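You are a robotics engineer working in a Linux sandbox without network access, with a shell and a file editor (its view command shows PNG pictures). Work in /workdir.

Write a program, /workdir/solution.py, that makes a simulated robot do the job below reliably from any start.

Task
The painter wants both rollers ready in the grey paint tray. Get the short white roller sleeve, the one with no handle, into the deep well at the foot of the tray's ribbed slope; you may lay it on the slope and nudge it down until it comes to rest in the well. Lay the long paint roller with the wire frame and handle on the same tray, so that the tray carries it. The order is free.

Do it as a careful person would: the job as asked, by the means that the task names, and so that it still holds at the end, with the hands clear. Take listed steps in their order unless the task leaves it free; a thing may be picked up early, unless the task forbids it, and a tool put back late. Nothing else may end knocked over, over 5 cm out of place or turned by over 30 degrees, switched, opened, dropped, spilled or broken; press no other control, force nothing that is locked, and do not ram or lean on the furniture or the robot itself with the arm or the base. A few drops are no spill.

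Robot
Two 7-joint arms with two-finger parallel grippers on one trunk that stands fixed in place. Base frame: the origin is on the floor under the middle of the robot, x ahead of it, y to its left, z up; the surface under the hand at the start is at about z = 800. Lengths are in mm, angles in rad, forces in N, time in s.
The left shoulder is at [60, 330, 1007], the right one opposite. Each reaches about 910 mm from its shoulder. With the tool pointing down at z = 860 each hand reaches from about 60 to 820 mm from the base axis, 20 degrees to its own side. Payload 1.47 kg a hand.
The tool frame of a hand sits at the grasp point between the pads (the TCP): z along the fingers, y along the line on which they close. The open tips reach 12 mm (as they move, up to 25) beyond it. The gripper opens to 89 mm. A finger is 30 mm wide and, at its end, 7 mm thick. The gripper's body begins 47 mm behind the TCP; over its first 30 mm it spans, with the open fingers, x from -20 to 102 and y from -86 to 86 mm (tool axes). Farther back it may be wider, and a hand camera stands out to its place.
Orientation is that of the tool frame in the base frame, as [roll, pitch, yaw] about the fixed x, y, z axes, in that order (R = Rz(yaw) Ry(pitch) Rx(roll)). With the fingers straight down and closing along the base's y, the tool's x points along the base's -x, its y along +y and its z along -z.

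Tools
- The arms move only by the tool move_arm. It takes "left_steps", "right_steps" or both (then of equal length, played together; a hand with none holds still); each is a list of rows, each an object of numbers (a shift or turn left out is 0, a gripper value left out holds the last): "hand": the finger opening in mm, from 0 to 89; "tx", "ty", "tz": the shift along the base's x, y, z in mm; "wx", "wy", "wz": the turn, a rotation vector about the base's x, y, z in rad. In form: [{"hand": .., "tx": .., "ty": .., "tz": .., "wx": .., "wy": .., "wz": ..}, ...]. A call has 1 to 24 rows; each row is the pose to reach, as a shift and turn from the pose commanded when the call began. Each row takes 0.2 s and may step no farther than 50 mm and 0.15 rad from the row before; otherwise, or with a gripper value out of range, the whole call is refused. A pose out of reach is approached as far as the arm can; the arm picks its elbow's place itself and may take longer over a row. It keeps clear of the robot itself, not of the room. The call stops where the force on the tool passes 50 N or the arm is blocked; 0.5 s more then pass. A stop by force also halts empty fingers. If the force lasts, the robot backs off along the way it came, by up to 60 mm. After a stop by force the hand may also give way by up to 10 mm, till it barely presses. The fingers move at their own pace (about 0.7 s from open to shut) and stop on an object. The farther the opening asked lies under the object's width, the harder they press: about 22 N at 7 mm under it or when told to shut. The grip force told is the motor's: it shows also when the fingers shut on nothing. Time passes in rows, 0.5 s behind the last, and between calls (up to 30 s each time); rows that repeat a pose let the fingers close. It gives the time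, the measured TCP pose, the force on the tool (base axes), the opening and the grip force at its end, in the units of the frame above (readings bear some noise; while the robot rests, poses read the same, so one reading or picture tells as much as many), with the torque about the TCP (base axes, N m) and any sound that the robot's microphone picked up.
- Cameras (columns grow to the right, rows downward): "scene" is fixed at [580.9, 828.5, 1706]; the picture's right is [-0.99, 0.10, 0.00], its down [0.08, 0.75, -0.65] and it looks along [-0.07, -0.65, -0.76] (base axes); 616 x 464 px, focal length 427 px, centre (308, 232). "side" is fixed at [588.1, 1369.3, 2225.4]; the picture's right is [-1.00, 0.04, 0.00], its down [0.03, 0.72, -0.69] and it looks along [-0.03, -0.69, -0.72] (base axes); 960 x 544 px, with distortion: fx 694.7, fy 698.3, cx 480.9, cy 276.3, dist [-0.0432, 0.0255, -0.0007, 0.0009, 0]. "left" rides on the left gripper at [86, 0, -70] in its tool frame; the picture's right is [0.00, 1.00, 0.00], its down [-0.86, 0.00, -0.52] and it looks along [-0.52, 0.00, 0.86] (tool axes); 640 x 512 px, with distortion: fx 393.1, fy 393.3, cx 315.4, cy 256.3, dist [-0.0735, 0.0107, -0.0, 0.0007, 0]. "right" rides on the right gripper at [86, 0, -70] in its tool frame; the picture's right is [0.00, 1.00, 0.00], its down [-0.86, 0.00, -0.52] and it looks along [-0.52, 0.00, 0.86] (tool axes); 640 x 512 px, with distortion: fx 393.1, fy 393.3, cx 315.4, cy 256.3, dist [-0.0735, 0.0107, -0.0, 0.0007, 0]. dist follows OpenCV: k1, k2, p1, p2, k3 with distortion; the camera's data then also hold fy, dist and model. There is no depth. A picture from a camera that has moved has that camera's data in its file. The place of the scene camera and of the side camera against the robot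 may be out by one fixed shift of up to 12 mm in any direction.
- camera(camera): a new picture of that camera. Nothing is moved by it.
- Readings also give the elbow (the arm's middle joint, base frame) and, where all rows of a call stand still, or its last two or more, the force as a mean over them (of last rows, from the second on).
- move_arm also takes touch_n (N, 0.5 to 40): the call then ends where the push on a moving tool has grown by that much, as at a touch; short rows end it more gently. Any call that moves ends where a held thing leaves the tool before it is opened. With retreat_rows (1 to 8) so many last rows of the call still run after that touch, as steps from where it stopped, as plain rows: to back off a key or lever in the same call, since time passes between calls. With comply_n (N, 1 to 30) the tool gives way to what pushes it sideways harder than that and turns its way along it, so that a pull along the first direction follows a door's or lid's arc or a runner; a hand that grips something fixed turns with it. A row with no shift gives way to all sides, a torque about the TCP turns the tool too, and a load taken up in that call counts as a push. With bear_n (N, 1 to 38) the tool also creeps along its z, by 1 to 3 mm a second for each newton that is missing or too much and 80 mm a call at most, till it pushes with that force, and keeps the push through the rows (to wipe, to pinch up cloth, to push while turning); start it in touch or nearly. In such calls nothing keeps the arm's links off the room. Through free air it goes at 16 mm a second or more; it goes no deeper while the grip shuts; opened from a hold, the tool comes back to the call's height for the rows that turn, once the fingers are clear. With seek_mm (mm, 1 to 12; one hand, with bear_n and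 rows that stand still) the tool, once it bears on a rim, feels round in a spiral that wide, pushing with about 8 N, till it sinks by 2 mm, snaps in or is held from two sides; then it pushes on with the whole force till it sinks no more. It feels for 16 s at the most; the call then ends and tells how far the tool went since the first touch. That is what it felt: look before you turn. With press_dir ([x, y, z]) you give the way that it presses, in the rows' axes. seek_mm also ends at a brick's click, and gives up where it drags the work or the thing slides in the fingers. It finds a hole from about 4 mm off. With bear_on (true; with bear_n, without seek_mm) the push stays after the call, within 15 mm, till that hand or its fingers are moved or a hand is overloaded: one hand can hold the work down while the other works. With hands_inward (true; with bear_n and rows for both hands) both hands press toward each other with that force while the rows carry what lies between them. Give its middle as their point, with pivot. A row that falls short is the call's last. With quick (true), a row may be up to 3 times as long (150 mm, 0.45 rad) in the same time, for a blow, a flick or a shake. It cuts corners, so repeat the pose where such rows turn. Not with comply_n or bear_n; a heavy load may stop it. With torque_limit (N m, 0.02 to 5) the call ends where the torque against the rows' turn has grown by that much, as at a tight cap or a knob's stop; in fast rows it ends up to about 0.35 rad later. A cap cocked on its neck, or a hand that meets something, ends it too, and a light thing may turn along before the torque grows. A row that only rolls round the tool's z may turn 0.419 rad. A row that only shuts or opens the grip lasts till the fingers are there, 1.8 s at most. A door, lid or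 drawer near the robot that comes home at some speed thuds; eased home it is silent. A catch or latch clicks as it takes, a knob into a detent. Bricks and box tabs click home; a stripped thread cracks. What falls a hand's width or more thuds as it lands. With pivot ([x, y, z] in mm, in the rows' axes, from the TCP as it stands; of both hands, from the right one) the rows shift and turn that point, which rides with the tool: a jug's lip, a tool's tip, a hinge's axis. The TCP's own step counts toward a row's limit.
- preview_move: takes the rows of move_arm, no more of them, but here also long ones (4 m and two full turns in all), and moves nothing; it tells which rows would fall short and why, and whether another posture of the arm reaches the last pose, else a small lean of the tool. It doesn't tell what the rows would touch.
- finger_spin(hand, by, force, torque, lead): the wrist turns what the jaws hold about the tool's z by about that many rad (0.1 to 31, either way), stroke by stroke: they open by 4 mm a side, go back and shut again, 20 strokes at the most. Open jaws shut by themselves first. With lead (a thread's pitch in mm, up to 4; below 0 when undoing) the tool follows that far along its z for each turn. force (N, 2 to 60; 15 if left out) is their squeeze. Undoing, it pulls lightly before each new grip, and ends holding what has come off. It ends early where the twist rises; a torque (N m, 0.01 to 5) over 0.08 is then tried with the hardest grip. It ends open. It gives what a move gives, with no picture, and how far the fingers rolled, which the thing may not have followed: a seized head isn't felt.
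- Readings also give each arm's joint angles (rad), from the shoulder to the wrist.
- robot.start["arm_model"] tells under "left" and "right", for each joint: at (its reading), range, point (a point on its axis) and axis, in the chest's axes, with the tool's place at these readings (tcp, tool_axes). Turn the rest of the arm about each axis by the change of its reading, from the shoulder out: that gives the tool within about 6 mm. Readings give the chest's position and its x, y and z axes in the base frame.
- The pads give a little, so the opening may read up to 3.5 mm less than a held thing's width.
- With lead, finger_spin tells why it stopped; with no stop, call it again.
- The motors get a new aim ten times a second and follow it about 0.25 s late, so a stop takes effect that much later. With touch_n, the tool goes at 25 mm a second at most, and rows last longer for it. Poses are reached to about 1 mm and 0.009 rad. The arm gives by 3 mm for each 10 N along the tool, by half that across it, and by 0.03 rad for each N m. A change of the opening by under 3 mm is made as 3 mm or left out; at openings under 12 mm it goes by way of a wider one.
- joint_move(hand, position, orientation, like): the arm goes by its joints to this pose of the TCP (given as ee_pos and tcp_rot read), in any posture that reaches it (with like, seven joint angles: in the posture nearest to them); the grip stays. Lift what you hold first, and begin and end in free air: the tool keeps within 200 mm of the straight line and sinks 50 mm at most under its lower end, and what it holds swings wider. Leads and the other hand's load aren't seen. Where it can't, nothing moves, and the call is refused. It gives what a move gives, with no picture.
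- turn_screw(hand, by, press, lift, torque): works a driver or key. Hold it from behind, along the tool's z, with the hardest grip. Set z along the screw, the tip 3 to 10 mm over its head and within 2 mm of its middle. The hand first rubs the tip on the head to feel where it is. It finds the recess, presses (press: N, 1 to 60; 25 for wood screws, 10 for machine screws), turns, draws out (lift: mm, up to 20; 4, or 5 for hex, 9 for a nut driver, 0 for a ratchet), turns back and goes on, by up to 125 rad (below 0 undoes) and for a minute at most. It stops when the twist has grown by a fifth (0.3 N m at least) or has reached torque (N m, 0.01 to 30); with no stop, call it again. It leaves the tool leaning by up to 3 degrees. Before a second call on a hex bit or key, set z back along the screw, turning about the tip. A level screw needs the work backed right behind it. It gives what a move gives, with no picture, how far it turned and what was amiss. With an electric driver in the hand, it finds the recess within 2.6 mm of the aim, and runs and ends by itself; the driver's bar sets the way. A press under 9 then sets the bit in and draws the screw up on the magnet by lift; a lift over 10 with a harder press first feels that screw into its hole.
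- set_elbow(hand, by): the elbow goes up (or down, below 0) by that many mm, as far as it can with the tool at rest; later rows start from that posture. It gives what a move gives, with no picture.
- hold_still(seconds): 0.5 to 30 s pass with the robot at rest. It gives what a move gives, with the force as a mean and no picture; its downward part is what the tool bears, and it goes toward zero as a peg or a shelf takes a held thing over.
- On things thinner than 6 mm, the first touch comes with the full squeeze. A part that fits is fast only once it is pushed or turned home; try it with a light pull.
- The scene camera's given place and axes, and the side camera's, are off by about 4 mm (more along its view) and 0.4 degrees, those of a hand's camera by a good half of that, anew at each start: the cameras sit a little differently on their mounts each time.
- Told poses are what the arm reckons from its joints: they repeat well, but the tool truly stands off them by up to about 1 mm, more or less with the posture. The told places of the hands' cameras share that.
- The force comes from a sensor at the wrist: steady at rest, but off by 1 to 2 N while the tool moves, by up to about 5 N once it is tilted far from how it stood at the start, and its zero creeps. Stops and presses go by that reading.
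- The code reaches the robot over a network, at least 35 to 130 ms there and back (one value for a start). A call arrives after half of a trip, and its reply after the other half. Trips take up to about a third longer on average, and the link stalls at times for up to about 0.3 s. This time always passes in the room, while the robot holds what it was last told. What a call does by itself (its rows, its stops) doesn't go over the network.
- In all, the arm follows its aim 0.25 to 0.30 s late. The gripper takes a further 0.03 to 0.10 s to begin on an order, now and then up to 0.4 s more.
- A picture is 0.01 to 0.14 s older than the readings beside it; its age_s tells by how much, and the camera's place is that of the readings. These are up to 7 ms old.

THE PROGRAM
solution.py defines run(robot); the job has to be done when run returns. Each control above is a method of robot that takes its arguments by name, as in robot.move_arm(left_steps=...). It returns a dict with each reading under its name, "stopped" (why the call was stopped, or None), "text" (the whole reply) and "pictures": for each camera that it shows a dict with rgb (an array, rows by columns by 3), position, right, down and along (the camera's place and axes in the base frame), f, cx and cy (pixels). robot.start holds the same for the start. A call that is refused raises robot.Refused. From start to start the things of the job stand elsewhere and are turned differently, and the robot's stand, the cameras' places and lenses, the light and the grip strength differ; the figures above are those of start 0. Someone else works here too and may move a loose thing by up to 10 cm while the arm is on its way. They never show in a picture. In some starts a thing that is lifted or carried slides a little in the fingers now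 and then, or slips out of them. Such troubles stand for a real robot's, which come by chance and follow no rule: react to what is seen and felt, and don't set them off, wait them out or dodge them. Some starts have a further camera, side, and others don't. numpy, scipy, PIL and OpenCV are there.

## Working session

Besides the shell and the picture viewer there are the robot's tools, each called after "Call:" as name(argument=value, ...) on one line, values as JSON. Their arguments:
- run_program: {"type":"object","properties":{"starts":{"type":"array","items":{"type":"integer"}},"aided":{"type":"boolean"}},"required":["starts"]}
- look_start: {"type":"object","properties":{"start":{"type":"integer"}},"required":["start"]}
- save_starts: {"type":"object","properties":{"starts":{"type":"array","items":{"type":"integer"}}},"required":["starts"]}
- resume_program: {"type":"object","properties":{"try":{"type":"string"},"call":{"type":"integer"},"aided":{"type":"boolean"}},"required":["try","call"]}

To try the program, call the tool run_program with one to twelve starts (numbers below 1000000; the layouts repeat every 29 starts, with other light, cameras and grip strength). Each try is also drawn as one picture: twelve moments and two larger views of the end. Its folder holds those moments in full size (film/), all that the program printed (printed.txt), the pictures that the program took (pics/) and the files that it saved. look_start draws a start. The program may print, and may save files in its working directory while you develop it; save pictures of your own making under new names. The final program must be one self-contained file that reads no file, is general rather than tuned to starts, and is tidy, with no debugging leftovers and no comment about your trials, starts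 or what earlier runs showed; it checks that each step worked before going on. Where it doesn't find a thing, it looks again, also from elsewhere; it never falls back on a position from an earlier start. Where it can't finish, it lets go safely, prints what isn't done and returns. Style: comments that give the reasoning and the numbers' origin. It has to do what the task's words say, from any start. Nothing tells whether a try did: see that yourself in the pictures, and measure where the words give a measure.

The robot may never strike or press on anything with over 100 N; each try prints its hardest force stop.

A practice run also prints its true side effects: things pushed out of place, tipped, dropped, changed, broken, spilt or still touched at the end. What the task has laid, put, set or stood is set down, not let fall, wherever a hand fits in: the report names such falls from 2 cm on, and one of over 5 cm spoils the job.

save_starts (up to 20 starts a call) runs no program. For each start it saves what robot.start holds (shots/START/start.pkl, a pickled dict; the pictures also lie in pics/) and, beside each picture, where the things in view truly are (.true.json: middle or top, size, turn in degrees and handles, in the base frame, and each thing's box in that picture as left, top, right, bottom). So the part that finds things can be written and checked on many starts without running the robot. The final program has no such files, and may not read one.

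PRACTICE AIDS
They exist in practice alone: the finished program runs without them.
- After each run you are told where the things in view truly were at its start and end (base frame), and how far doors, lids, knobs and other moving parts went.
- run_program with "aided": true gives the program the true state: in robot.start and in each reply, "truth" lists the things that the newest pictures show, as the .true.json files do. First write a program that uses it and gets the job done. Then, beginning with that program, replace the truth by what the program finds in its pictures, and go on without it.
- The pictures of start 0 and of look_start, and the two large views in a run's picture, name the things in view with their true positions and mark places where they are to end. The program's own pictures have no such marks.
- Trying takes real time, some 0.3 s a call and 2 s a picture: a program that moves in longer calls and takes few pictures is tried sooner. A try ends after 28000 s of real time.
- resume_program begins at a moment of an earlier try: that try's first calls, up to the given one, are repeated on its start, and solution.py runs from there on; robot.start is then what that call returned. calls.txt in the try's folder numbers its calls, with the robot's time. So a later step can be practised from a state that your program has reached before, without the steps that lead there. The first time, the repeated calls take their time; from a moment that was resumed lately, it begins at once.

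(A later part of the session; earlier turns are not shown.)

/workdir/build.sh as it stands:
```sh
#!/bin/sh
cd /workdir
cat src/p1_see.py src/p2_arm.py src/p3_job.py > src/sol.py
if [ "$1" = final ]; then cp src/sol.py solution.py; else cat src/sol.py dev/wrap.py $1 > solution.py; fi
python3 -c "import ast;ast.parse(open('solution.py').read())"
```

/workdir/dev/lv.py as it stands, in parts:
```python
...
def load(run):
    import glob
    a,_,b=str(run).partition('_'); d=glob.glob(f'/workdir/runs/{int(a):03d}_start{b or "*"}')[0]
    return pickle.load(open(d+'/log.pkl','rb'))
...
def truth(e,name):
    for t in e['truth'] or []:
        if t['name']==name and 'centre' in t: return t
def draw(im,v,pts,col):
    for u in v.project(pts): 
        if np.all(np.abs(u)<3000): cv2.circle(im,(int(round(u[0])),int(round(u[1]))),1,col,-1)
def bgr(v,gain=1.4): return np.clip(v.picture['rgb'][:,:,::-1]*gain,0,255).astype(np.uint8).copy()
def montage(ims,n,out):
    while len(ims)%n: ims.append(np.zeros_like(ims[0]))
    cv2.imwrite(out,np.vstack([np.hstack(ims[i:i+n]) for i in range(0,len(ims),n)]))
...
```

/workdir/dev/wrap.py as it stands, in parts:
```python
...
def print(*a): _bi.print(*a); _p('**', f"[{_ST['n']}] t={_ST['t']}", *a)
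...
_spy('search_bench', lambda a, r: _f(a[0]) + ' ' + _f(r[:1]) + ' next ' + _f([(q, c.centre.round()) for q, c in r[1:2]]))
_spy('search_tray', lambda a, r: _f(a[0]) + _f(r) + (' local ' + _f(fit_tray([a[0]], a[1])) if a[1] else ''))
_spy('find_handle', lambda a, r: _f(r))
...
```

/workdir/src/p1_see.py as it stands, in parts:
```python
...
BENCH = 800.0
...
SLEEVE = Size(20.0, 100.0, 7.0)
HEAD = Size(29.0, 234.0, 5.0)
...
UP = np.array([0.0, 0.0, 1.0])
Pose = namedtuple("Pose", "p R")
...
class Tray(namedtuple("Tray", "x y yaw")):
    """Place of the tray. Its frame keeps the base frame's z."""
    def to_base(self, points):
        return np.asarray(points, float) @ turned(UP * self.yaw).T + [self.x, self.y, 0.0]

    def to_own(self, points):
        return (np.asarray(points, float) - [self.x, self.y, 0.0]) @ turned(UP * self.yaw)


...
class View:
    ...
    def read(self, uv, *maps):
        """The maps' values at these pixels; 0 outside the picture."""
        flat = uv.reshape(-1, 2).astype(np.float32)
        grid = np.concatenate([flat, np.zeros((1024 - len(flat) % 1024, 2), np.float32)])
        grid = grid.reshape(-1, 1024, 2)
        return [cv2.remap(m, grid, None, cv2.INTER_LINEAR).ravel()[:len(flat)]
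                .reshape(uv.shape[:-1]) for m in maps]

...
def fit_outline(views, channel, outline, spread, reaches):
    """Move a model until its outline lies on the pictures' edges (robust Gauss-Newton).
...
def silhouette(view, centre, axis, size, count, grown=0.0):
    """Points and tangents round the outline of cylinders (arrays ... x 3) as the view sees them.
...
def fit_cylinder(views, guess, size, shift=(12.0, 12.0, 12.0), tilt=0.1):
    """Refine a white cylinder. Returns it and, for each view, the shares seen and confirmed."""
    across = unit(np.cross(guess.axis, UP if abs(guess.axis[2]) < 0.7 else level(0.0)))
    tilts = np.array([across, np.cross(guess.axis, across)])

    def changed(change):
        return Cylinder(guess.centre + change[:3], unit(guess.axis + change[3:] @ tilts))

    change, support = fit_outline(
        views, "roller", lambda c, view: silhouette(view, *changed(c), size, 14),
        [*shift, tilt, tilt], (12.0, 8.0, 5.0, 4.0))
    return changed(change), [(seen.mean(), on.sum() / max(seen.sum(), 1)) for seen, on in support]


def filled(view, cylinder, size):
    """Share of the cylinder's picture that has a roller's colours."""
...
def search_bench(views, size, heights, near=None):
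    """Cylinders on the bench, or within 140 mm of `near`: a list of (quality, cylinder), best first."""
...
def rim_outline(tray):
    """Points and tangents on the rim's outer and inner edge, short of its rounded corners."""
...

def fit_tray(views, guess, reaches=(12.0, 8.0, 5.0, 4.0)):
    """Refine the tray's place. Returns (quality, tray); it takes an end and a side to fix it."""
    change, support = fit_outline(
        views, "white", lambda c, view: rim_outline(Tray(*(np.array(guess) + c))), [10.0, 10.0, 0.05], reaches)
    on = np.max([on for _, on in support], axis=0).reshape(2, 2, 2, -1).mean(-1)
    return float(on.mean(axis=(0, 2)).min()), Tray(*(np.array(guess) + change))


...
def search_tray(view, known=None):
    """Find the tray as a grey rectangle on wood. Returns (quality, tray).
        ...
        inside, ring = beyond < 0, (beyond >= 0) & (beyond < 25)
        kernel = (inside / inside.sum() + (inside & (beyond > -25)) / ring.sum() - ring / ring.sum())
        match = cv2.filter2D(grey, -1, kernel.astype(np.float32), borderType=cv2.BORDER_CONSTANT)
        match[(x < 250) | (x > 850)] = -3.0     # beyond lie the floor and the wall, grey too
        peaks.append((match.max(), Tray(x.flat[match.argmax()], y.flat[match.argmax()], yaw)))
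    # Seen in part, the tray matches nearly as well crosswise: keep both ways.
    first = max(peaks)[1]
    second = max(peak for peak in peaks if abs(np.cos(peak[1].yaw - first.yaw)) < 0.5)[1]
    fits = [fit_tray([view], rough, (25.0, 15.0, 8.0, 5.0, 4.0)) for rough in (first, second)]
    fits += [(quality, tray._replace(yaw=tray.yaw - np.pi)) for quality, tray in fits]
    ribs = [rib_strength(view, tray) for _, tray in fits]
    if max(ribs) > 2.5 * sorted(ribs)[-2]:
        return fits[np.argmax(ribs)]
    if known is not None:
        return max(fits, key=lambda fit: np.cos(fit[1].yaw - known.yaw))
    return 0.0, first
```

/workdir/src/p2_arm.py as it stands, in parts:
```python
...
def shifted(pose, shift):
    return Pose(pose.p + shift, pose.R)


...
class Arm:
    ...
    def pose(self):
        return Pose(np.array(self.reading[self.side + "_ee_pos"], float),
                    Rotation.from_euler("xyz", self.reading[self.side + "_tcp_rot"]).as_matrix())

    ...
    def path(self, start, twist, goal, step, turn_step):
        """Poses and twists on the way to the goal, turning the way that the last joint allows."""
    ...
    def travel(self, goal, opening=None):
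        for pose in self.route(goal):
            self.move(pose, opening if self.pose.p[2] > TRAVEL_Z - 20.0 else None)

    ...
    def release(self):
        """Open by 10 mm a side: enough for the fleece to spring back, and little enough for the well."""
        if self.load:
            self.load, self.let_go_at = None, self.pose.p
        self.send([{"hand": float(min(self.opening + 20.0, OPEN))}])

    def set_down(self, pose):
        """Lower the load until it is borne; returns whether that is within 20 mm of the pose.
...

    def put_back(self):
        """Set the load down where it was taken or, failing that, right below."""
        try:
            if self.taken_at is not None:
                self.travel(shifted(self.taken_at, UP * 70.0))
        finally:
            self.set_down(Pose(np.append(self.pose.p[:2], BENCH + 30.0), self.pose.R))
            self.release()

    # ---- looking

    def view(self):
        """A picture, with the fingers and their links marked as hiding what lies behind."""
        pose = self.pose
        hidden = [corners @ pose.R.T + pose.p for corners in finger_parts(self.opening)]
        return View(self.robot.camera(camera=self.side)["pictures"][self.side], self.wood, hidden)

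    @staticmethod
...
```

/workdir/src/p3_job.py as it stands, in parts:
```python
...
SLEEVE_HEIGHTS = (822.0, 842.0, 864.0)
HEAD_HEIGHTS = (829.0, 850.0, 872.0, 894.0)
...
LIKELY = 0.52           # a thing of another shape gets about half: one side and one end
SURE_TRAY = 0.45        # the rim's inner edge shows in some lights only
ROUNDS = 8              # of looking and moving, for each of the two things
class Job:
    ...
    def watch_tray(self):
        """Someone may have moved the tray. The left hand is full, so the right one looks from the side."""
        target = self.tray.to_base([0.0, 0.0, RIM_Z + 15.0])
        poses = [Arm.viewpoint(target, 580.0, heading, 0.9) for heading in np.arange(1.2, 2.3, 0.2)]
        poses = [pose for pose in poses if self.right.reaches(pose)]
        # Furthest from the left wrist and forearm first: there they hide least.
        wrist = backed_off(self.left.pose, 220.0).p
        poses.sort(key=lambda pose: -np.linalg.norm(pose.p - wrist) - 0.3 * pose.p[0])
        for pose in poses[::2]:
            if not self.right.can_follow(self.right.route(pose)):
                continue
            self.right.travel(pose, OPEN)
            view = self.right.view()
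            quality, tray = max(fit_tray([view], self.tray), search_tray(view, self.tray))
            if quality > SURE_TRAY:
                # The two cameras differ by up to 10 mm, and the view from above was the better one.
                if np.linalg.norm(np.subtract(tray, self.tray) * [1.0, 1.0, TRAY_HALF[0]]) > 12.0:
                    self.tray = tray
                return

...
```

```bash
cd /workdir && python3 - <<'EOF'
p='src/p2_arm.py'; s=open(p).read()
old=s[s.index('    def put_back(self):'):s.index('    # ---- looking')]
new='''    def put_back(self):
        """Set the load down where it was taken or, failing that, right below."""
        place = self.taken_at
        try:
            if place:
                self.travel(shifted(place, UP * 70.0))
        except Mishap:
            place = None
        if self.load:
            self.set_down(place or Pose(np.append(self.pose.p[:2], BENCH + 30.0), self.pose.R))
            self.release()

'''
s=s.replace(old,new)
open(p,'w').write(s)
EOF
./build.sh
cat > dev/e5.py <<'EOF'
import sys, time; sys.path.insert(0,'/workdir/dev')
from lv import *
def ttray(e):
    t=truth(e,'paint tray')
    return t and Tray(t['centre'][0],t['centre'][1],np.radians(t['yaw']))
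def err(a,b): 
    d=b.to_own([a.x,a.y,0]); return f'[{d[0]:.0f},{d[1]:.0f},{np.degrees((a.yaw-b.yaw+np.pi)%(2*np.pi)-np.pi):.1f}]'
def observers(L):
    for i,e in enumerate(L):
        if abs(e['pic']['along'][2]+np.cos(0.9-0.4+0.4))<0.35 and e['pic']['along'][1]>0.5 and e['wood']==L[0]['wood'] and ttray(e): yield i
if __name__=='__main__':
  rng=np.random.default_rng(0)
  for run in sys.argv[1:]:
    L=load(run)
    for i in observers(L):
        v=view(L[i]); T=ttray(L[i]); out=[]
        for k in range(3):
            a=rng.uniform(0,6.3); K=Tray(T.x+rng.uniform(30,100)*np.cos(a),T.y+rng.uniform(30,100)*np.sin(a),T.yaw+rng.uniform(-.25,.25))
            t0=time.time(); q,t=search_tray(v,K); q2,t2=fit_tray([v],K)
            out.append(f'{q:.2f}{err(t,T)} stale {q2:.2f}')
        q,t=fit_tray([v],T)
        print(run,i,f'true {q:.2f}{err(t,T)} |',' | '.join(out),f'{time.time()-t0:.1f}s')
EOF
python3 dev/e5.py 9_0 9_4 9_7 9_9 9_14 9_20 10_0 10_9 10_15 8_1
```

```text
9_0 8 true 0.48[4,3,-0.8] | 0.47[5,3,-0.7] stale 0.30 | 0.47[5,3,-0.7] stale 0.34 | 0.47[5,3,-0.7] stale 0.15 0.6s
9_0 20 true 0.68[6,3,-0.5] | 0.66[6,3,-0.4] stale 0.31 | 0.66[6,3,-0.4] stale 0.29 | 0.66[6,3,-0.4] stale 0.29 0.6s
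9_4 8 true 0.95[-4,-5,0.1] | 0.95[-4,-5,0.2] stale 0.12 | 0.95[-4,-5,0.2] stale 0.22 | 0.95[-4,-5,0.2] stale 0.23 0.7s
9_4 26 true 0.51[-3,-5,0.1] | 0.50[-3,-5,0.0] stale 0.11 | 0.50[-3,-5,0.0] stale 0.16 | 0.50[-3,-5,0.0] stale 0.08 0.7s
9_7 23 true 0.70[0,0,0.0] | 0.69[0,0,0.0] stale 0.11 | 0.69[0,0,0.0] stale 0.23 | 0.69[0,0,0.0] stale 0.16 0.7s
9_7 35 true 0.91[-0,-1,0.1] | 0.91[-0,-1,0.1] stale 0.09 | 0.91[-0,-1,0.1] stale 0.18 | 0.91[-0,-1,0.1] stale 0.18 0.5s
9_9 14 true 0.61[2,3,0.2] | 0.44[-21,2,-0.0] stale 0.12 | 0.44[-21,2,-0.0] stale 0.14 | 0.44[-21,2,-0.0] stale 0.32 0.6s
9_14 33 true 0.89[1,-5,0.6] | 0.88[1,-5,0.6] stale 0.10 | 0.88[1,-5,0.6] stale 0.18 | 0.88[1,-5,0.6] stale 0.17 0.7s
9_14 45 true 0.70[2,-5,0.5] | 0.71[2,-5,0.5] stale 0.18 | 0.71[2,-5,0.5] stale 0.17 | 0.71[2,-5,0.5] stale 0.29 0.7s
9_20 14 true 0.67[-3,-1,0.2] | 0.67[-3,-1,0.3] stale 0.15 | 0.67[-3,-1,0.3] stale 0.29 | 0.67[-3,-1,0.3] stale 0.27 0.7s
9_20 26 true 0.84[-3,0,0.6] | 0.85[-3,-0,0.5] stale 0.27 | 0.85[-3,-0,0.5] stale 0.41 | 0.85[-3,-0,0.5] stale 0.40 0.6s
10_0 6 true 0.49[4,3,-0.8] | 0.49[4,3,-0.8] stale 0.26 | 0.49[4,3,-0.8] stale 0.24 | 0.49[4,3,-0.8] stale 0.15 0.6s
10_0 17 true 0.65[5,4,-0.7] | 0.65[5,4,-0.7] stale 0.18 | 0.65[5,4,-0.7] stale 0.14 | 0.65[5,4,-0.7] stale 0.31 0.6s
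10_9 6 true 0.61[0,2,0.0] | 0.45[-22,2,-0.2] stale 0.27 | 0.45[-22,2,-0.2] stale 0.14 | 0.45[-22,2,-0.2] stale 0.26 0.6s
10_15 6 true 0.47[3,-1,0.3] | 0.49[3,0,-0.1] stale 0.23 | 0.49[3,0,-0.1] stale 0.11 | 0.49[3,0,-0.1] stale 0.25 0.6s
10_15 17 true 0.60[2,1,-0.5] | 0.59[2,1,-0.5] stale 0.43 | 0.59[2,1,-0.5] stale 0.47 | 0.59[2,1,-0.5] stale 0.17 0.7s
10_15 18 true 0.51[2,0,-0.3] | 0.52[2,0,-0.3] stale 0.26 | 0.52[2,0,-0.3] stale 0.35 | 0.52[2,0,-0.3] stale 0.27 0.7s
10_15 19 true 0.58[2,0,-0.4] | 0.56[2,0,-0.4] stale 0.26 | 0.56[2,0,-0.4] stale 0.17 | 0.56[2,0,-0.4] stale 0.26 0.7s
10_15 25 true 0.69[2,0,-0.7] | 0.69[2,0,-0.7] stale 0.35 | 0.69[2,0,-0.7] stale 0.33 | 0.69[2,0,-0.7] stale 0.30 0.7s
8_1 7 true 0.90[3,-3,0.2] | 0.89[2,-3,0.2] stale 0.21 | 0.89[2,-3,0.2] stale 0.21 | 0.89[2,-3,0.2] stale 0.23 0.7s
8_1 19 true 0.62[4,-2,-0.2] | 0.62[4,-2,-0.2] stale 0.33 | 0.62[4,-2,-0.2] stale 0.15 | 0.62[4,-2,-0.2] stale 0.20 0.7s
```

```bash
cd /workdir && python3 - <<'EOF'
p='src/p1_see.py'; s=open(p).read()
s=s.replace('''    fits = [fit_tray([view], rough, (25.0, 15.0, 8.0, 5.0, 4.0)) for rough in (first, second)]
''','''    # The walls' edges run beside the rim's and can catch the fit, so it starts from several places.
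    fits = [max(fit_tray(view, Tray(*rough.to_base([dx, dy, 0.0])[:2], rough.yaw), (20.0, 12.0, 8.0, 5.0, 4.0))
                for dx, dy in product((-20.0, 0.0, 20.0), repeat=2)) for rough in (first, second)]
''')
s=s.replace("def fit_tray(views, guess,","def fit_tray(view, guess,")
s=s.replace('''    change, support = fit_outline(
        views, "white", lambda c, view: rim_outline(Tray(*(np.array(guess) + c))), [10.0, 10.0, 0.05], reaches)
    on = np.max([on for _, on in support], axis=0).reshape(2, 2, 2, -1).mean(-1)
    return float(on.mean(axis=(0, 2)).min()), Tray(*(np.array(guess) + change))
''','''    change, ((_, on),) = fit_outline(
        [view], "white", lambda c, _: rim_outline(Tray(*(np.array(guess) + c))), [10.0, 10.0, 0.05], reaches)
    return float(on.reshape(2, 2, -1).mean(axis=(0, 2)).min()), Tray(*(np.array(guess) + change))
''')
open(p,'w').write(s)
p='src/p3_job.py'; s=open(p).read()
s=s.replace("fit_tray([view], self.tray)","fit_tray(view, self.tray)").replace("SURE_TRAY = 0.45 ","SURE_TRAY = 0.4  ")
open(p,'w').write(s)
EOF
sed -i 's/fit_tray(\[a\[0\]\], a\[1\])/fit_tray(a[0], a[1])/' dev/wrap.py; sed -i 's/fit_tray(\[v\],/fit_tray(v,/g' dev/e5.py
./build.sh; python3 dev/e5.py 9_0 9_4 9_7 9_9 9_14 9_20 10_0 10_9 10_15 8_1 | cut -d'|' -f1,2,4
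```

```text
9_0 8 true 0.48[4,3,-0.8] | 0.48[4,3,-0.8] stale 0.30 | 0.48[4,3,-0.8] stale 0.15 1.5s
9_0 20 true 0.68[6,3,-0.5] | 0.69[5,4,-0.5] stale 0.31 | 0.69[5,4,-0.5] stale 0.29 1.1s
9_4 8 true 0.95[-4,-5,0.1] | 0.96[-4,-5,0.2] stale 0.12 | 0.96[-4,-5,0.2] stale 0.23 1.4s
9_4 26 true 0.51[-3,-5,0.1] | 0.52[-3,-5,0.1] stale 0.11 | 0.52[-3,-5,0.1] stale 0.08 1.4s
9_7 23 true 0.70[0,0,0.0] | 0.70[0,0,-0.0] stale 0.11 | 0.70[0,0,-0.0] stale 0.16 1.4s
9_7 35 true 0.91[-0,-1,0.1] | 0.91[-1,-1,0.1] stale 0.09 | 0.91[-1,-1,0.1] stale 0.18 1.3s
9_9 14 true 0.61[2,3,0.2] | 0.62[2,3,0.2] stale 0.12 | 0.62[2,3,0.2] stale 0.32 1.3s
9_14 33 true 0.89[1,-5,0.6] | 0.89[1,-5,0.6] stale 0.10 | 0.89[1,-5,0.6] stale 0.17 1.4s
9_14 45 true 0.70[2,-5,0.5] | 0.70[2,-5,0.5] stale 0.18 | 0.70[2,-5,0.5] stale 0.29 1.5s
9_20 14 true 0.67[-3,-1,0.2] | 0.69[-3,-0,0.3] stale 0.15 | 0.69[-3,-0,0.3] stale 0.27 1.3s
9_20 26 true 0.84[-3,0,0.6] | 0.85[-3,-0,0.6] stale 0.27 | 0.85[-3,-0,0.6] stale 0.40 1.4s
10_0 6 true 0.49[4,3,-0.8] | 0.49[4,3,-0.8] stale 0.26 | 0.49[4,3,-0.8] stale 0.15 1.5s
10_0 17 true 0.65[5,4,-0.7] | 0.65[5,4,-0.7] stale 0.18 | 0.65[5,4,-0.7] stale 0.31 1.4s
10_9 6 true 0.61[0,2,0.0] | 0.62[1,2,0.0] stale 0.27 | 0.62[1,2,0.0] stale 0.26 1.3s
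10_15 6 true 0.47[3,-1,0.3] | 0.49[4,-0,0.2] stale 0.23 | 0.49[4,-0,0.2] stale 0.25 1.5s
10_15 17 true 0.60[2,1,-0.5] | 0.64[1,1,-0.6] stale 0.43 | 0.64[1,1,-0.6] stale 0.17 1.4s
10_15 18 true 0.51[2,0,-0.3] | 0.61[2,2,-0.8] stale 0.26 | 0.61[2,2,-0.8] stale 0.27 1.3s
10_15 19 true 0.58[2,0,-0.4] | 0.67[2,2,-0.6] stale 0.26 | 0.67[2,2,-0.6] stale 0.26 1.4s
10_15 25 true 0.69[2,0,-0.7] | 0.69[2,0,-0.7] stale 0.35 | 0.69[2,0,-0.7] stale 0.30 1.4s
8_1 7 true 0.90[3,-3,0.2] | 0.90[3,-3,0.2] stale 0.21 | 0.90[3,-3,0.2] stale 0.23 1.5s
8_1 19 true 0.62[4,-2,-0.2] | 0.65[4,-2,-0.2] stale 0.33 | 0.65[4,-2,-0.2] stale 0.20 1.5s
```

Call:
run_program(starts=[9,15,10,12,13,18,2,3], aided=true)

```text
start 9: the program ran to its end; ended at 204 s after 115 calls; force stops 0; side effects: none; picture: runs/011_start9/film.png
truly, at the start (base frame, mm): roller sleeve middle [630.0, -448.0, 850.0], turned -11.0 degrees; paint tray top [406.0, 163.0, 804.0], turned 87.0 degrees; paint roller middle [758.0, 224.0, 829.0], turned -174.0 degrees; paint tray middle [412.0, 268.0, 832.0], turned 87.0 degrees; paint brush middle [388.0, -82.0, 806.0], turned -85.0 degrees; dusting brush middle [388.0, -160.0, 806.0], turned -94.0 degrees; primer pot middle [590.0, 9.0, 840.0], turned -90.0 degrees; shelf board middle [490.0, -301.0, 809.0], turned -88.0 degrees; battery pack middle [430.0, -480.0, 926.0], turned -82.0 degrees
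truly, at the end (base frame, mm): roller sleeve middle [359.0, 167.0, 824.0], turned 89.0 degrees; paint tray top [408.0, 162.0, 804.0], turned 87.0 degrees; paint roller middle [414.0, 213.0, 882.0], turned 87.0 degrees; paint tray middle [414.0, 267.0, 832.0], turned 87.0 degrees; battery pack middle [430.0, -480.0, 926.0], turned -82.0 degrees; palm sander pack lock middle [438.0, -533.0, 894.0], turned to 0.0 degrees (shut 0.0, open 90.0); palm sander middle [430.0, -480.0, 851.0], turned -82.0 degrees; shelf board middle [490.0, -301.0, 809.0], turned -88.0 degrees; dusting brush middle [388.0, -160.0, 806.0], turned -94.0 degrees; paint can middle [580.0, 640.0, 864.0], turned -90.0 degrees; paint brush middle [388.0, -82.0, 806.0], turned -85.0 degrees; sealant gun middle [435.0, -708.0, 817.0], turned 90.0 degrees
truly, parts that move: palm sander pack lock turns from 0 (shut) to 90 (open) degrees: 0 at the start, 0 to 0 on the way, 0 at the end; sander switch turns from -9 (shut) to 9 (open) degrees: -9 at the start, -9 to -9 on the way, -9 at the end; sealant gun trigger turns from 0 (shut) to 20 (open) degrees: -0 at the start, -0 to -0 on the way, -0 at the end
the thing isn't where it was seen
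Both rollers are seen in their places.

start 15: the program ran to its end; ended at 168 s after 100 calls; force stops 0; side effects: none; picture: runs/011_start15/film.png
truly, at the start (base frame, mm): roller sleeve middle [701.0, -401.0, 850.0], turned 177.0 degrees; paint tray top [402.0, 196.0, 804.0], turned 84.0 degrees; paint roller middle [812.0, 326.0, 829.0], turned -84.0 degrees; paint tray middle [413.0, 301.0, 832.0], turned 84.0 degrees; paint brush middle [438.0, -33.0, 806.0], turned -85.0 degrees; dusting brush middle [438.0, -111.0, 806.0], turned -94.0 degrees; shelf board middle [540.0, -252.0, 809.0], turned -88.0 degrees; primer pot middle [640.0, 58.0, 840.0], turned -90.0 degrees
truly, at the end (base frame, mm): roller sleeve middle [358.0, 206.0, 824.0], turned -95.0 degrees; paint tray top [403.0, 196.0, 804.0], turned 84.0 degrees; paint roller middle [418.0, 249.0, 882.0], turned 84.0 degrees; paint tray middle [415.0, 300.0, 832.0], turned 84.0 degrees; battery pack middle [480.0, -530.0, 926.0], turned -82.0 degrees; palm sander middle [480.0, -530.0, 851.0], turned -82.0 degrees; shelf board middle [540.0, -252.0, 809.0], turned -88.0 degrees; dusting brush middle [438.0, -111.0, 806.0], turned -94.0 degrees; paint can middle [630.0, 590.0, 864.0], turned -90.0 degrees
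truly, parts that move: palm sander pack lock turns from 0 (shut) to 90 (open) degrees: 0 at the start, 0 to 0 on the way, 0 at the end; sander switch turns from -9 (shut) to 9 (open) degrees: -9 at the start, -9 to -9 on the way, -9 at the end
Both rollers are seen in their places.

start 10: the program ran to its end; ended at 163 s after 96 calls; force stops 0; side effects: none; picture: runs/011_start10/film.png
truly, at the start (base frame, mm): roller sleeve middle [642.0, -325.0, 850.0], turned -94.0 degrees; paint tray top [351.0, 446.0, 804.0], turned -88.0 degrees; paint roller middle [803.0, 290.0, 829.0], turned -163.0 degrees; paint tray middle [355.0, 341.0, 832.0], turned -88.0 degrees; dusting brush middle [359.0, -79.0, 806.0], turned -94.0 degrees; paint brush middle [359.0, -1.0, 806.0], turned -85.0 degrees; shelf board middle [461.0, -220.0, 809.0], turned -88.0 degrees; primer pot middle [561.0, 90.0, 840.0], turned -90.0 degrees; battery pack middle [430.0, -430.0, 926.0], turned -82.0 degrees; palm sander middle [430.0, -430.0, 851.0], turned -82.0 degrees; paint can middle [580.0, 690.0, 864.0], turned -90.0 degrees
truly, at the end (base frame, mm): roller sleeve middle [304.0, 439.0, 824.0], turned -88.0 degrees; paint tray top [351.0, 447.0, 804.0], turned -88.0 degrees; paint roller middle [347.0, 391.0, 882.0], turned -88.0 degrees; paint tray middle [355.0, 341.0, 832.0], turned -88.0 degrees; battery pack middle [430.0, -430.0, 926.0], turned -82.0 degrees; palm sander pack lock middle [438.0, -483.0, 894.0], turned to 0.0 degrees (shut 0.0, open 90.0); palm sander middle [430.0, -430.0, 851.0], turned -82.0 degrees; sander switch middle [435.0, -465.0, 855.0], turned to -9.0 degrees (shut -9.0, open 9.0); shelf board middle [461.0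, -220.0, 809.0], turned -88.0 degrees; sealant gun middle [435.0, -658.0, 817.0], turned 90.0 degrees; primer pot middle [561.0, 90.0, 840.0], turned -90.0 degrees; dusting brush middle [359.0, -79.0, 806.0], turned -94.0 degrees
truly, parts that move: palm sander pack lock turns from 0 (shut) to 90 (open) degrees: 0 at the start, 0 to 0 on the way, 0 at the end; sander switch turns from -9 (shut) to 9 (open) degrees: -9 at the start, -9 to -9 on the way, -9 at the end
Both rollers are seen in their places.

start 12: the program ran to its end; ended at 167 s after 97 calls; force stops 0; side effects: none; picture: runs/011_start12/film.png
truly, at the start (base frame, mm): roller sleeve middle [721.0, -417.0, 850.0], turned -179.0 degrees; paint tray top [456.0, 182.0, 804.0], turned 103.0 degrees; paint roller middle [800.0, 228.0, 829.0], turned 174.0 degrees; paint tray middle [432.0, 285.0, 832.0], turned 103.0 degrees; dusting brush middle [388.0, -144.0, 806.0], turned -94.0 degrees; paint brush middle [388.0, -66.0, 806.0], turned -85.0 degrees; shelf board middle [490.0, -285.0, 809.0], turned -88.0 degrees; primer pot middle [590.0, 25.0, 840.0], turned -90.0 degrees; battery pack middle [430.0, -530.0, 926.0], turned -82.0 degrees; palm sander middle [430.0, -530.0, 851.0], turned -82.0 degrees
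truly, at the end (base frame, mm): roller sleeve middle [407.0, 179.0, 824.0], turned -77.0 degrees; paint tray top [457.0, 182.0, 804.0], turned 103.0 degrees; paint roller middle [448.0, 239.0, 882.0], turned 103.0 degrees; paint tray middle [433.0, 285.0, 832.0], turned 103.0 degrees; battery pack middle [430.0, -530.0, 926.0], turned -82.0 degrees; palm sander middle [430.0, -530.0, 851.0], turned -82.0 degrees; shelf board middle [490.0, -285.0, 809.0], turned -88.0 degrees; dusting brush middle [388.0, -144.0, 806.0], turned -94.0 degrees; paint can middle [580.0, 590.0, 864.0], turned -90.0 degrees
Both rollers are seen in their places.

start 13: the program ran to its end; ended at 167 s after 96 calls; force stops 0; side effects: none; picture: runs/011_start13/film.png
truly, at the start (base frame, mm): roller sleeve middle [722.0, -390.0, 850.0], turned -98.0 degrees; paint tray top [349.0, 472.0, 804.0], turned -94.0 degrees; paint roller middle [795.0, 331.0, 829.0], turned -168.0 degrees; paint tray middle [342.0, 367.0, 832.0], turned -94.0 degrees; paint brush middle [388.0, -4.0, 806.0], turned -85.0 degrees; dusting brush middle [388.0, -82.0, 806.0], turned -94.0 degrees; primer pot middle [590.0, 87.0, 840.0], turned -90.0 degrees; shelf board middle [490.0, -223.0, 809.0], turned -88.0 degrees; paint can middle [580.0, 640.0, 864.0], turned -90.0 degrees
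truly, at the end (base frame, mm): roller sleeve middle [302.0, 467.0, 824.0], turned -94.0 degrees; paint tray top [351.0, 472.0, 804.0], turned -94.0 degrees; paint roller middle [339.0, 421.0, 882.0], turned -94.0 degrees; paint tray middle [343.0, 367.0, 833.0], turned -94.0 degrees; battery pack middle [430.0, -480.0, 926.0], turned -82.0 degrees; palm sander pack lock middle [438.0, -533.0, 894.0], turned to 0.0 degrees (shut 0.0, open 90.0); palm sander middle [430.0, -480.0, 851.0], turned -82.0 degrees; shelf board middle [490.0, -223.0, 809.0], turned -88.0 degrees; paint can middle [580.0, 640.0, 864.0], turned -90.0 degrees; dusting brush middle [388.0, -82.0, 806.0], turned -94.0 degrees; sealant gun middle [435.0, -708.0, 817.0], turned 90.0 degrees
truly, parts that move: palm sander pack lock turns from 0 (shut) to 90 (open) degrees: 0 at the start, 0 to 0 on the way, 0 at the end; sander switch turns from -9 (shut) to 9 (open) degrees: -9 at the start, -9 to -9 on the way, -9 at the end
Both rollers are seen in their places.

start 18: the program ran to its end; ended at 186 s after 115 calls; force stops 0; side effects: none; picture: runs/011_start18/film.png
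truly, at the start (base frame, mm): roller sleeve middle [720.0, -367.0, 850.0], turned -145.0 degrees; paint tray top [433.0, 475.0, 804.0], turned -87.0 degrees; paint roller middle [755.0, 271.0, 829.0], turned 180.0 degrees; paint tray middle [439.0, 370.0, 832.0], turned -87.0 degrees; paint brush middle [397.0, -1.0, 806.0], turned -85.0 degrees; dusting brush middle [397.0, -79.0, 806.0], turned -94.0 degrees; primer pot middle [599.0, 90.0, 840.0], turned -90.0 degrees; shelf board middle [499.0, -220.0, 809.0], turned -88.0 degrees
truly, at the end (base frame, mm): roller sleeve middle [387.0, 473.0, 824.0], turned -88.0 degrees; paint tray top [435.0, 475.0, 804.0], turned -87.0 degrees; paint roller middle [433.0, 420.0, 882.0], turned -87.0 degrees; paint tray middle [440.0, 370.0, 833.0], turned -87.0 degrees; battery pack middle [480.0, -430.0, 926.0], turned -82.0 degrees; palm sander pack lock middle [488.0, -483.0, 894.0], turned to 0.0 degrees (shut 0.0, open 90.0); palm sander middle [480.0, -430.0, 851.0], turned -82.0 degrees; shelf board middle [499.0, -220.0, 809.0], turned -88.0 degrees; sealant gun middle [485.0, -658.0, 817.0], turned 90.0 degrees; dusting brush middle [397.0, -79.0, 806.0], turned -94.0 degrees
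truly, parts that move: palm sander pack lock turns from 0 (shut) to 90 (open) degrees: 0 at the start, 0 to 0 on the way, 0 at the end; sander switch turns from -9 (shut) to 9 (open) degrees: -9 at the start, -9 to -9 on the way, -9 at the end
the thing isn't where it was seen
Both rollers are seen in their places.

start 2: the program ran to its end; ended at 160 s after 94 calls; force stops 0; side effects: none; picture: runs/011_start2/film.png
truly, at the start (base frame, mm): roller sleeve middle [631.0, -385.0, 850.0], turned 80.0 degrees; paint tray top [361.0, 451.0, 804.0], turned -98.0 degrees; paint roller middle [750.0, 356.0, 829.0], turned -85.0 degrees; paint tray middle [347.0, 346.0, 832.0], turned -98.0 degrees; paint brush middle [388.0, 5.0, 806.0], turned -85.0 degrees; dusting brush middle [388.0, -73.0, 806.0], turned -94.0 degrees; shelf board middle [490.0, -214.0, 809.0], turned -88.0 degrees; primer pot middle [590.0, 96.0, 840.0], turned -90.0 degrees; paint can middle [580.0, 640.0, 864.0], turned -90.0 degrees
truly, at the end (base frame, mm): roller sleeve middle [317.0, 454.0, 824.0], turned 83.0 degrees; paint tray top [361.0, 451.0, 804.0], turned -98.0 degrees; paint roller middle [347.0, 401.0, 882.0], turned -98.0 degrees; paint tray middle [347.0, 346.0, 832.0], turned -98.0 degrees; battery pack middle [430.0, -480.0, 926.0], turned -82.0 degrees; palm sander pack lock middle [438.0, -533.0, 894.0], turned to 0.0 degrees (shut 0.0, open 90.0); palm sander middle [430.0, -480.0, 851.0], turned -82.0 degrees; sander switch middle [435.0, -515.0, 855.0], turned to -9.0 degrees (shut -9.0, open 9.0); shelf board middle [490.0, -214.0, 809.0], turned -88.0 degrees; paint can middle [580.0, 640.0, 864.0], turned -90.0 degrees; sealant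 gun middle [435.0, -708.0, 817.0], turned 90.0 degrees; primer pot middle [590.0, 96.0, 840.0], turned -90.0 degrees; dusting brush middle [388.0, -73.0, 806.0], turned -94.0 degrees
truly, parts that move: palm sander pack lock turns from 0 (shut) to 90 (open) degrees: 0 at the start, 0 to 0 on the way, 0 at the end; sander switch turns from -9 (shut) to 9 (open) degrees: -9 at the start, -9 to -9 on the way, -9 at the end
Both rollers are seen in their places.

start 3: the program ran to its end; ended at 155 s after 93 calls; force stops 0; side effects: none; picture: runs/011_start3/film.png
truly, at the start (base frame, mm): roller sleeve middle [717.0, -313.0, 850.0], turned -102.0 degrees; paint tray top [424.0, 540.0, 804.0], turned -87.0 degrees; paint roller middle [737.0, 438.0, 829.0], turned -90.0 degrees; paint tray middle [430.0, 435.0, 832.0], turned -87.0 degrees; dusting brush middle [388.0, -14.0, 806.0], turned -94.0 degrees; paint brush middle [388.0, 64.0, 806.0], turned -85.0 degrees; shelf board middle [490.0, -155.0, 809.0], turned -88.0 degrees; primer pot middle [590.0, 155.0, 840.0], turned -90.0 degrees; paint can middle [580.0, 690.0, 864.0], turned -90.0 degrees
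truly, at the end (base frame, mm): roller sleeve middle [377.0, 537.0, 824.0], turned -86.0 degrees; paint tray top [426.0, 541.0, 804.0], turned -87.0 degrees; paint roller middle [423.0, 487.0, 882.0], turned -87.0 degrees; paint tray middle [431.0, 436.0, 833.0], turned -87.0 degrees; battery pack middle [430.0, -430.0, 926.0], turned -82.0 degrees; palm sander pack lock middle [438.0, -483.0, 894.0], turned to 0.0 degrees (shut 0.0, open 90.0); palm sander middle [430.0, -430.0, 851.0], turned -82.0 degrees; shelf board middle [490.0, -155.0, 809.0], turned -88.0 degrees; sealant gun middle [435.0, -658.0, 817.0], turned 90.0 degrees; primer pot middle [590.0, 155.0, 840.0], turned -90.0 degrees
truly, parts that move: palm sander pack lock turns from 0 (shut) to 90 (open) degrees: 0 at the start, 0 to 0 on the way, 0 at the end; sander switch turns from -9 (shut) to 9 (open) degrees: -9 at the start, -9 to -9 on the way, -9 at the end
Both rollers are seen in their places.
```

```bash
cd /workdir && for s in 9 15 10 12 13 18 2 3; do echo "== $s"; grep -E "\*\*|lay|choose|HEARD|SHORT|REFUSED|preview|STOP" runs/011_start$s/dev.txt | cut -c1-170; done; echo; grep -B8 -A6 "isn't where" runs/011_start9/dev.txt | cut -c1-200;  grep -B8 -A6 "isn't where" runs/011_start18/dev.txt | cut -c1-200
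```

```text
== 9
  choose [13] right(0.00,([631,-449,886],z[-0.0,0.0,-1.0]x[0.98,-0.2,-0.0]),74.00)
   [36] t=71.2 STOP  row 8 (left hand): the force on the tool changed  [377.3, 166.1, 831.7] [581.2, -107.7, 1139.5] 32.5 88.7
  lay [38] ([378,166,831],z[0.0,-0.0,-1.0]x[1.0,-0.05,0.0]) dz 1.2
  choose [61] left(0.18,([636,203,833],z[0.0,-0.01,-1.0]x[-0.11,0.99,-0.01]),78.00)
** [64] t=116.1 the thing isn't where it was seen
  choose [77] left(1.09,([700,306,829],z[-0.05,-0.01,-1.0]x[0.99,0.1,-0.05]),36.00)
   [95] t=175.2 STOP  row 9 (left hand): the force on the tool changed  [415.5, 233.0, 879.0] [581.0, -107.7, 1138.5] 5.5 88.7
  lay [97] ([415,233,881],z[0.01,-0.04,-1.0]x[-0.06,-1.0,0.04]) dz -2.4
** [115] t=203.9 Both rollers are seen in their places.
== 15
  choose [13] right(0.00,([702,-401,886],z[0.01,0.0,-1.0]x[0.99,-0.11,0.01]),74.00)
   [36] t=62.1 STOP  row 8 (left hand): the force on the tool changed  [377.1, 203.5, 833.0] [585.3, -72.2, 1139.1] 32.4 88.8
  lay [38] ([377,204,831],z[0.0,-0.0,-1.0]x[0.99,-0.1,0.0]) dz 2.5
  choose [59] left(0.91,([831,206,831],z[0.46,0.05,-0.89]x[0.88,0.1,0.46]),78.00)
   [78] t=137.3 STOP  row 8 (left hand): the force on the tool changed  [424.6, 368.9, 884.1] [586.1, -72.7, 1139.0] 57.1 88.8
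   [79] t=138.7 STOP  row 3 (left hand): the force on the tool changed  [424.8, 369.3, 875.5] [586.2, -72.7, 1138.9] 57.1 88.8
  lay [81] ([425,370,876],z[-0.47,-0.02,-0.88]x[-0.88,0.13,0.46]) dz -0.5
** [100] t=168.0 Both rollers are seen in their places.
== 10
  choose [13] right(0.00,([645,-322,886],z[0.0,-0.0,-1.0]x[1.0,0.01,0.0]),74.00)
   [36] t=66.9 STOP  row 8 (left hand): the force on the tool changed  [322.4, 440.8, 837.5] [525.5, -31.4, 1139.0] 32.0 88.8
  lay [38] ([322,441,831],z[0.0,0.0,-1.0]x[1.0,0.04,0.0]) dz 6.3
  choose [59] left(0.07,([689,251,836],z[-0.0,0.01,-1.0]x[0.29,-0.96,-0.01]),78.00)
   [76] t=135.8 STOP  row 8 (left hand): the force on the tool changed  [359.0, 271.8, 880.6] [526.0, -30.5, 1138.5] 57.2 88.8
  lay [78] ([358,272,876],z[-0.0,0.11,-0.99]x[1.0,0.04,0.0]) dz 4.9
** [96] t=163.2 Both rollers are seen in their places.
== 12
  choose [13] right(0.00,([721,-415,885],z[-0.0,-0.0,-1.0]x[0.99,-0.13,-0.0]),74.00)
   [35] t=66.6 STOP  row 9 (left hand): the force on the tool changed  [426.4, 182.6, 830.6] [601.7, -86.0, 1139.5] 32.4 88.8
  lay [37] ([426,183,831],z[0.0,0.0,-1.0]x[0.98,0.22,0.0]) dz -0.5
  choose [60] left(0.13,([679,236,839],z[0.0,0.01,-1.0]x[0.12,0.99,0.01]),78.00)
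   [77] t=142.0 STOP  row 8 (left hand): the force on the tool changed  [416.6, 355.9, 880.2] [600.8, -86.4, 1138.7] 57.6 88.8
  lay [79] ([416,356,876],z[0.02,-0.12,-0.99]x[0.98,0.22,-0.0]) dz 4.2
** [97] t=167.2 Both rollers are seen in their places.
== 13
  choose [13] right(0.00,([722,-390,887],z[-0.01,0.0,-1.0]x[1.0,-0.09,-0.01]),74.00)
   [36] t=68.6 STOP  row 9 (left hand): the force on the tool changed  [319.4, 473.5, 830.9] [509.7, -1.8, 1138.6] 32.4 88.8
  lay [38] ([319,473,831],z[-0.0,0.0,-1.0]x[1.0,-0.08,-0.0]) dz -0.2
  choose [59] left(0.09,([676,303,839],z[-0.01,0.03,-1.0]x[0.2,-0.98,-0.03]),78.00)
   [76] t=138.9 STOP  row 9 (left hand): the force on the tool changed  [335.8, 300.1, 879.3] [511.9, -2.4, 1138.0] 57.6 88.8
  lay [78] ([336,300,876],z[0.01,0.13,-0.99]x[1.0,-0.07,0.0]) dz 3.5
** [96] t=166.7 Both rollers are seen in their places.
== 18
  choose [13] right(0.00,([722,-368,886],z[0.01,0.01,-1.0]x[1.0,-0.06,0.01]),74.00)
   [36] t=63.9 STOP  row 9 (left hand): the force on the tool changed  [406.8, 468.2, 834.0] [610.7, -2.1, 1138.1] 32.3 88.8
  lay [38] ([407,468,831],z[0.0,0.0,-1.0]x[1.0,0.05,0.0]) dz 3.4
  choose [61] left(1.22,([736,270,831],z[0.06,-0.0,-1.0]x[1.0,-0.01,0.06]),36.00)
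** [64] t=101.9 the thing isn't where it was seen
  choose [77] left(1.22,([735,272,831],z[0.06,-0.0,-1.0]x[1.0,-0.01,0.06]),36.00)
   [95] t=157.0 STOP  row 9 (left hand): the force on the tool changed  [433.5, 400.6, 883.2] [611.0, -1.0, 1139.2] 5.6 88.8
  lay [97] ([434,401,883],z[0.01,0.16,-0.99]x[-0.06,0.99,0.16]) dz -0.1
** [115] t=185.9 Both rollers are seen in their places.
== 2
  choose [13] right(0.00,([633,-386,887],z[0.0,0.0,-1.0]x[1.0,-0.1,0.0]),74.00)
   [36] t=66.5 STOP  row 7 (left hand): the force on the tool changed  [332.4, 451.7, 841.2] [517.6, -24.5, 1139.1] 31.7 88.9
  lay [38] ([333,452,830],z[-0.01,0.0,-1.0]x[0.99,-0.14,-0.01]) dz 10.8
  choose [59] left(0.12,([766,240,832],z[0.12,0.01,-0.99]x[0.99,0.09,0.12]),78.00)
   [73] t=130.1 STOP  row 7 (left hand): the force on the tool changed  [335.9, 279.5, 889.3] [517.2, -24.5, 1139.3] 57.2 88.9
   [74] t=131.7 STOP  row 3 (left hand): the force on the tool changed  [335.8, 280.8, 873.8] [517.3, -24.4, 1139.2] 57.2 88.9
  lay [76] ([336,280,876],z[0.13,0.07,-0.99]x[0.98,-0.14,0.12]) dz -2.2
** [94] t=159.6 Both rollers are seen in their places.
== 3
  choose [13] right(0.00,([719,-313,887],z[0.0,0.0,-1.0]x[1.0,0.03,0.0]),74.00)
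   [36] t=66.7 STOP  row 9 (left hand): the force on the tool changed  [396.5, 538.0, 832.4] [601.3, 66.6, 1139.2] 32.8 88.7
  lay [38] ([396,538,831],z[0.01,0.0,-1.0]x[1.0,0.06,0.01]) dz 1.7
  choose [59] left(0.00,([742,322,831],z[-0.01,-0.0,-1.0]x[1.0,0.0,-0.01]),78.00)
   [73] t=128.9 STOP  row 10 (left hand): the force on the tool changed [435.0, 367.4, 871.9] [601.4, 65.1, 1139.6] 57.6 88.7
  lay [75] ([436,367,876],z[0.0,0.08,-1.0]x[1.0,0.06,0.01]) dz -4.6
** [93] t=155.0 Both rollers are seen in their places.

  search_bench [48] (V9,V10) ((0.99,([356,167,823],[1.0,-0.05,-0.0]))) next ()
  search_tray [50] V11(0.81,Tray(410.7,265.0,87.2)) local (0.81,Tray(410.6,265.1,87.2))
  search_bench [54] (V12,V13) ((0.96,([637,202,830],[-0.11,0.99,0.01]))) next ()
  search_bench [58] (V14,V15) ((0.96,([636,203,829],[-0.11,0.99,-0.01]))) next ((0.27,[627,288,835]))
  find_handle [58] (0.93,([636,203,829],[-0.11,0.99,-0.01],[0.99,0.11,-0.05],5.00))
  search_tray [60] V16(0.80,Tray(410.3,264.8,87.3)) local (0.80,Tray(410.3,264.8,87.3))
  choose [61] left(0.18,([636,203,833],z[0.0,-0.01,-1.0]x[-0.11,0.99,-0.01]),78.00)
   V17 [64] t=116.1 truth sleeve[358,167,824]y89t90 roller[729,291,829]y-174t0 tray[413,268,833]y87t0
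** [64] t=116.1 the thing isn't where it was seen
   V18 [68] t=123.5 truth sleeve[358,167,824]y89t90 roller[721,310,829]y-174t0 tray[413,268,833]y87t0
  search_bench [70] (V18,V19) ((0.89,([599,290,829],[-0.1,0.99,-0.02]))) next ()
  search_bench [74] (V20,V21) ((0.94,([600,290,829],[-0.1,0.99,-0.02]))) next ()
  find_handle [74] (0.86,([600,290,829],[-0.1,0.99,-0.02],[0.99,0.1,-0.05],6.00))
  search_tray [76] V22(0.80,Tray(410.8,264.6,87.2)) local (0.80,Tray(410.7,264.6,87.2))
  choose [77] left(1.09,([700,306,829],z[-0.05,-0.01,-1.0]x[0.99,0.1,-0.05]),36.00)
  search_bench [44] (V7,V8) ((1.00,([387,474,826],[1.0,0.04,0.08]))) next ((0.40,[648,330,828]))
  search_bench [48] (V9,V10) ((1.00,([387,473,824],[1.0,0.03,-0.01]))) next ()
  search_tray [50] V11(0.88,Tray(442.3,371.0,-87.1)) local (0.86,Tray(442.2,370.9,-87.1))
  search_bench [54] (V12,V13) ((0.91,([636,266,831],[0.01,1.0,-0.01]))) next ()
  search_bench [58] (V14,V15) ((0.92,([635,266,830],[0.01,1.0,0.0]))) next ((0.29,[617,159,848]))
  find_handle [58] (0.88,([635,266,830],[0.01,1.0,0.0],[1.0,-0.01,-0.06],5.60))
  search_tray [60] V16(0.94,Tray(440.6,371.1,-87.0)) local (0.90,Tray(440.6,371.1,-87.0))
  choose [61] left(1.22,([736,270,831],z[0.06,-0.0,-1.0]x[1.0,-0.01,0.06]),36.00)
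** [64] t=101.9 the thing isn't where it was seen
  search_bench [70] (V18,V19) ((0.92,([635,266,831],[0.01,1.0,-0.01]))) next ((0.29,[616,161,850]))
  search_bench [74] (V20,V21) ((0.92,([635,267,829],[0.01,1.0,0.02]))) next ((0.26,[626,155,845]))
  find_handle [74] (0.87,([635,267,829],[0.01,1.0,0.02],[1.0,-0.01,-0.05],6.00))
  search_tray [76] V22(0.91,Tray(440.8,371.3,-87.2)) local (0.89,Tray(440.8,371.2,-87.2))
  choose [77] left(1.22,([735,272,831],z[0.06,-0.0,-1.0]x[1.0,-0.01,0.06]),36.00)
  take [82] ([635,267,829],[0.01,1.0,0.02]) open 5.6
```

View /workdir/runs/011_start3/film.png

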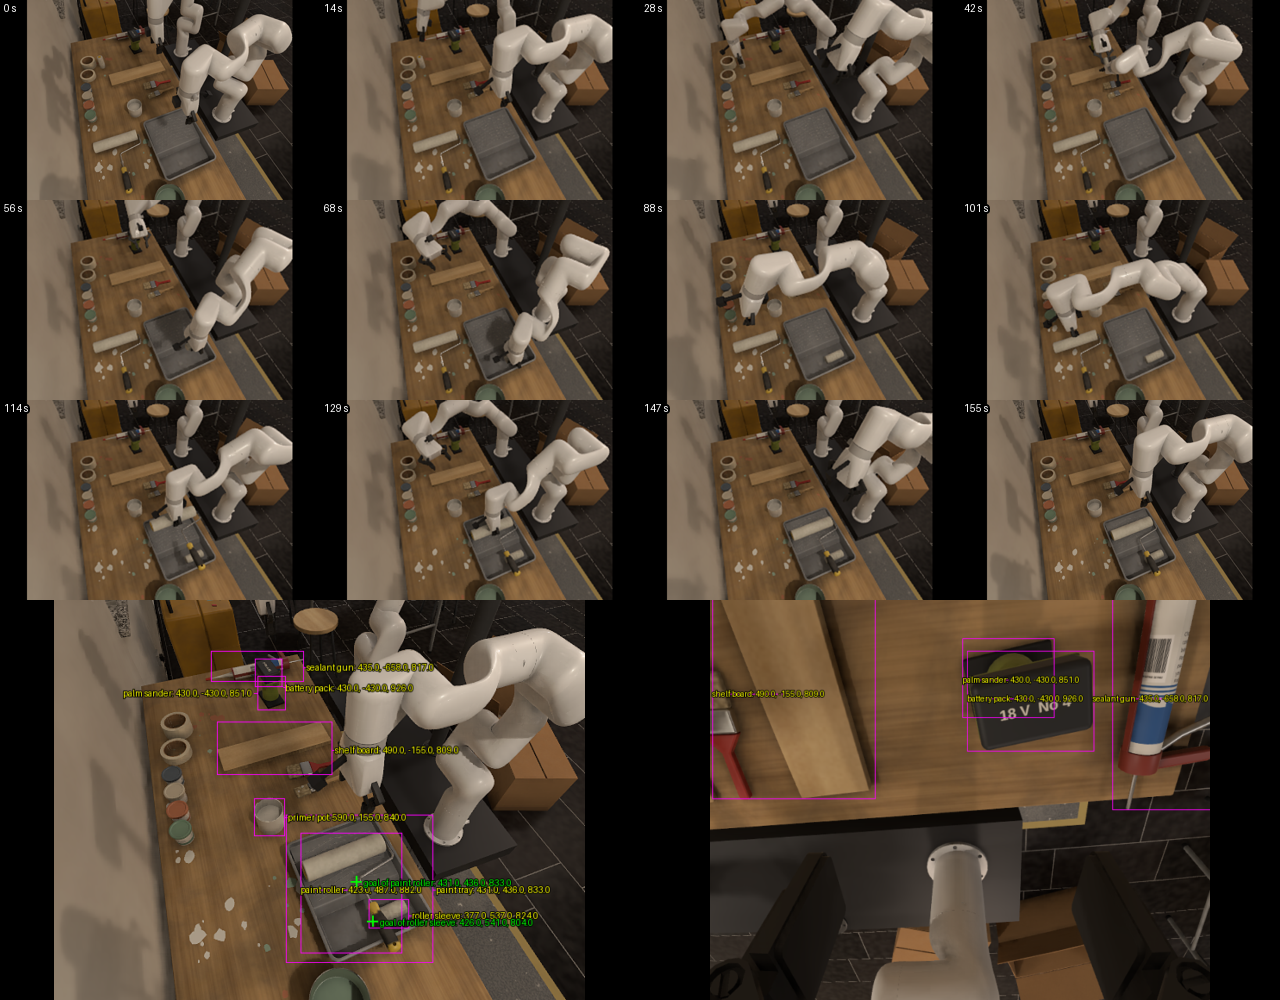

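```bash
cd /workdir && cat > dev/e4.py <<'EOF'
import sys; sys.path.insert(0,'/workdir/dev')
from lv import *
L=load(sys.argv[1]); ids=list(map(int,sys.argv[3:]))
size=HEAD if sys.argv[2]=='h' else SLEEVE
vs=[view(L[i]) for i in ids]
f=search_bench(vs[:2],size,HEAD_HEIGHTS if size is HEAD else SLEEVE_HEIGHTS)
c=f[0][1]
fit,sh=fit_cylinder(vs[-1:],c,size,shift=(5.0,5.0,1.5),tilt=0.03)
print(c,fit,sh,filled(vs[-1],fit,size))
v=vs[-1]; im=bgr(v); draw(im,v,silhouette(v,*fit,size,14)[0],(0,0,255))
m=cv2.cvtColor((v.roller*255).astype(np.uint8),cv2.COLOR_GRAY2BGR); draw(m,v,silhouette(v,*fit,size,14)[0],(0,0,255))
montage([im,m],2,'/tmp/a.png')
EOF
python3 dev/e4.py 11_18 h 14 15 17
```

```text
Cylinder(centre=array([635.36642743, 265.8470417 , 830.12443438]), axis=array([0.01100423, 0.99993062, 0.00420153])) Cylinder(centre=array([634.87803812, 265.83942685, 829.98602723]), axis=array([ 0.01455483,  0.99989073, -0.00258374])) [(np.float64(0.6607142857142857), np.float64(0.5405405405405406))] 0.7689392566680908
```

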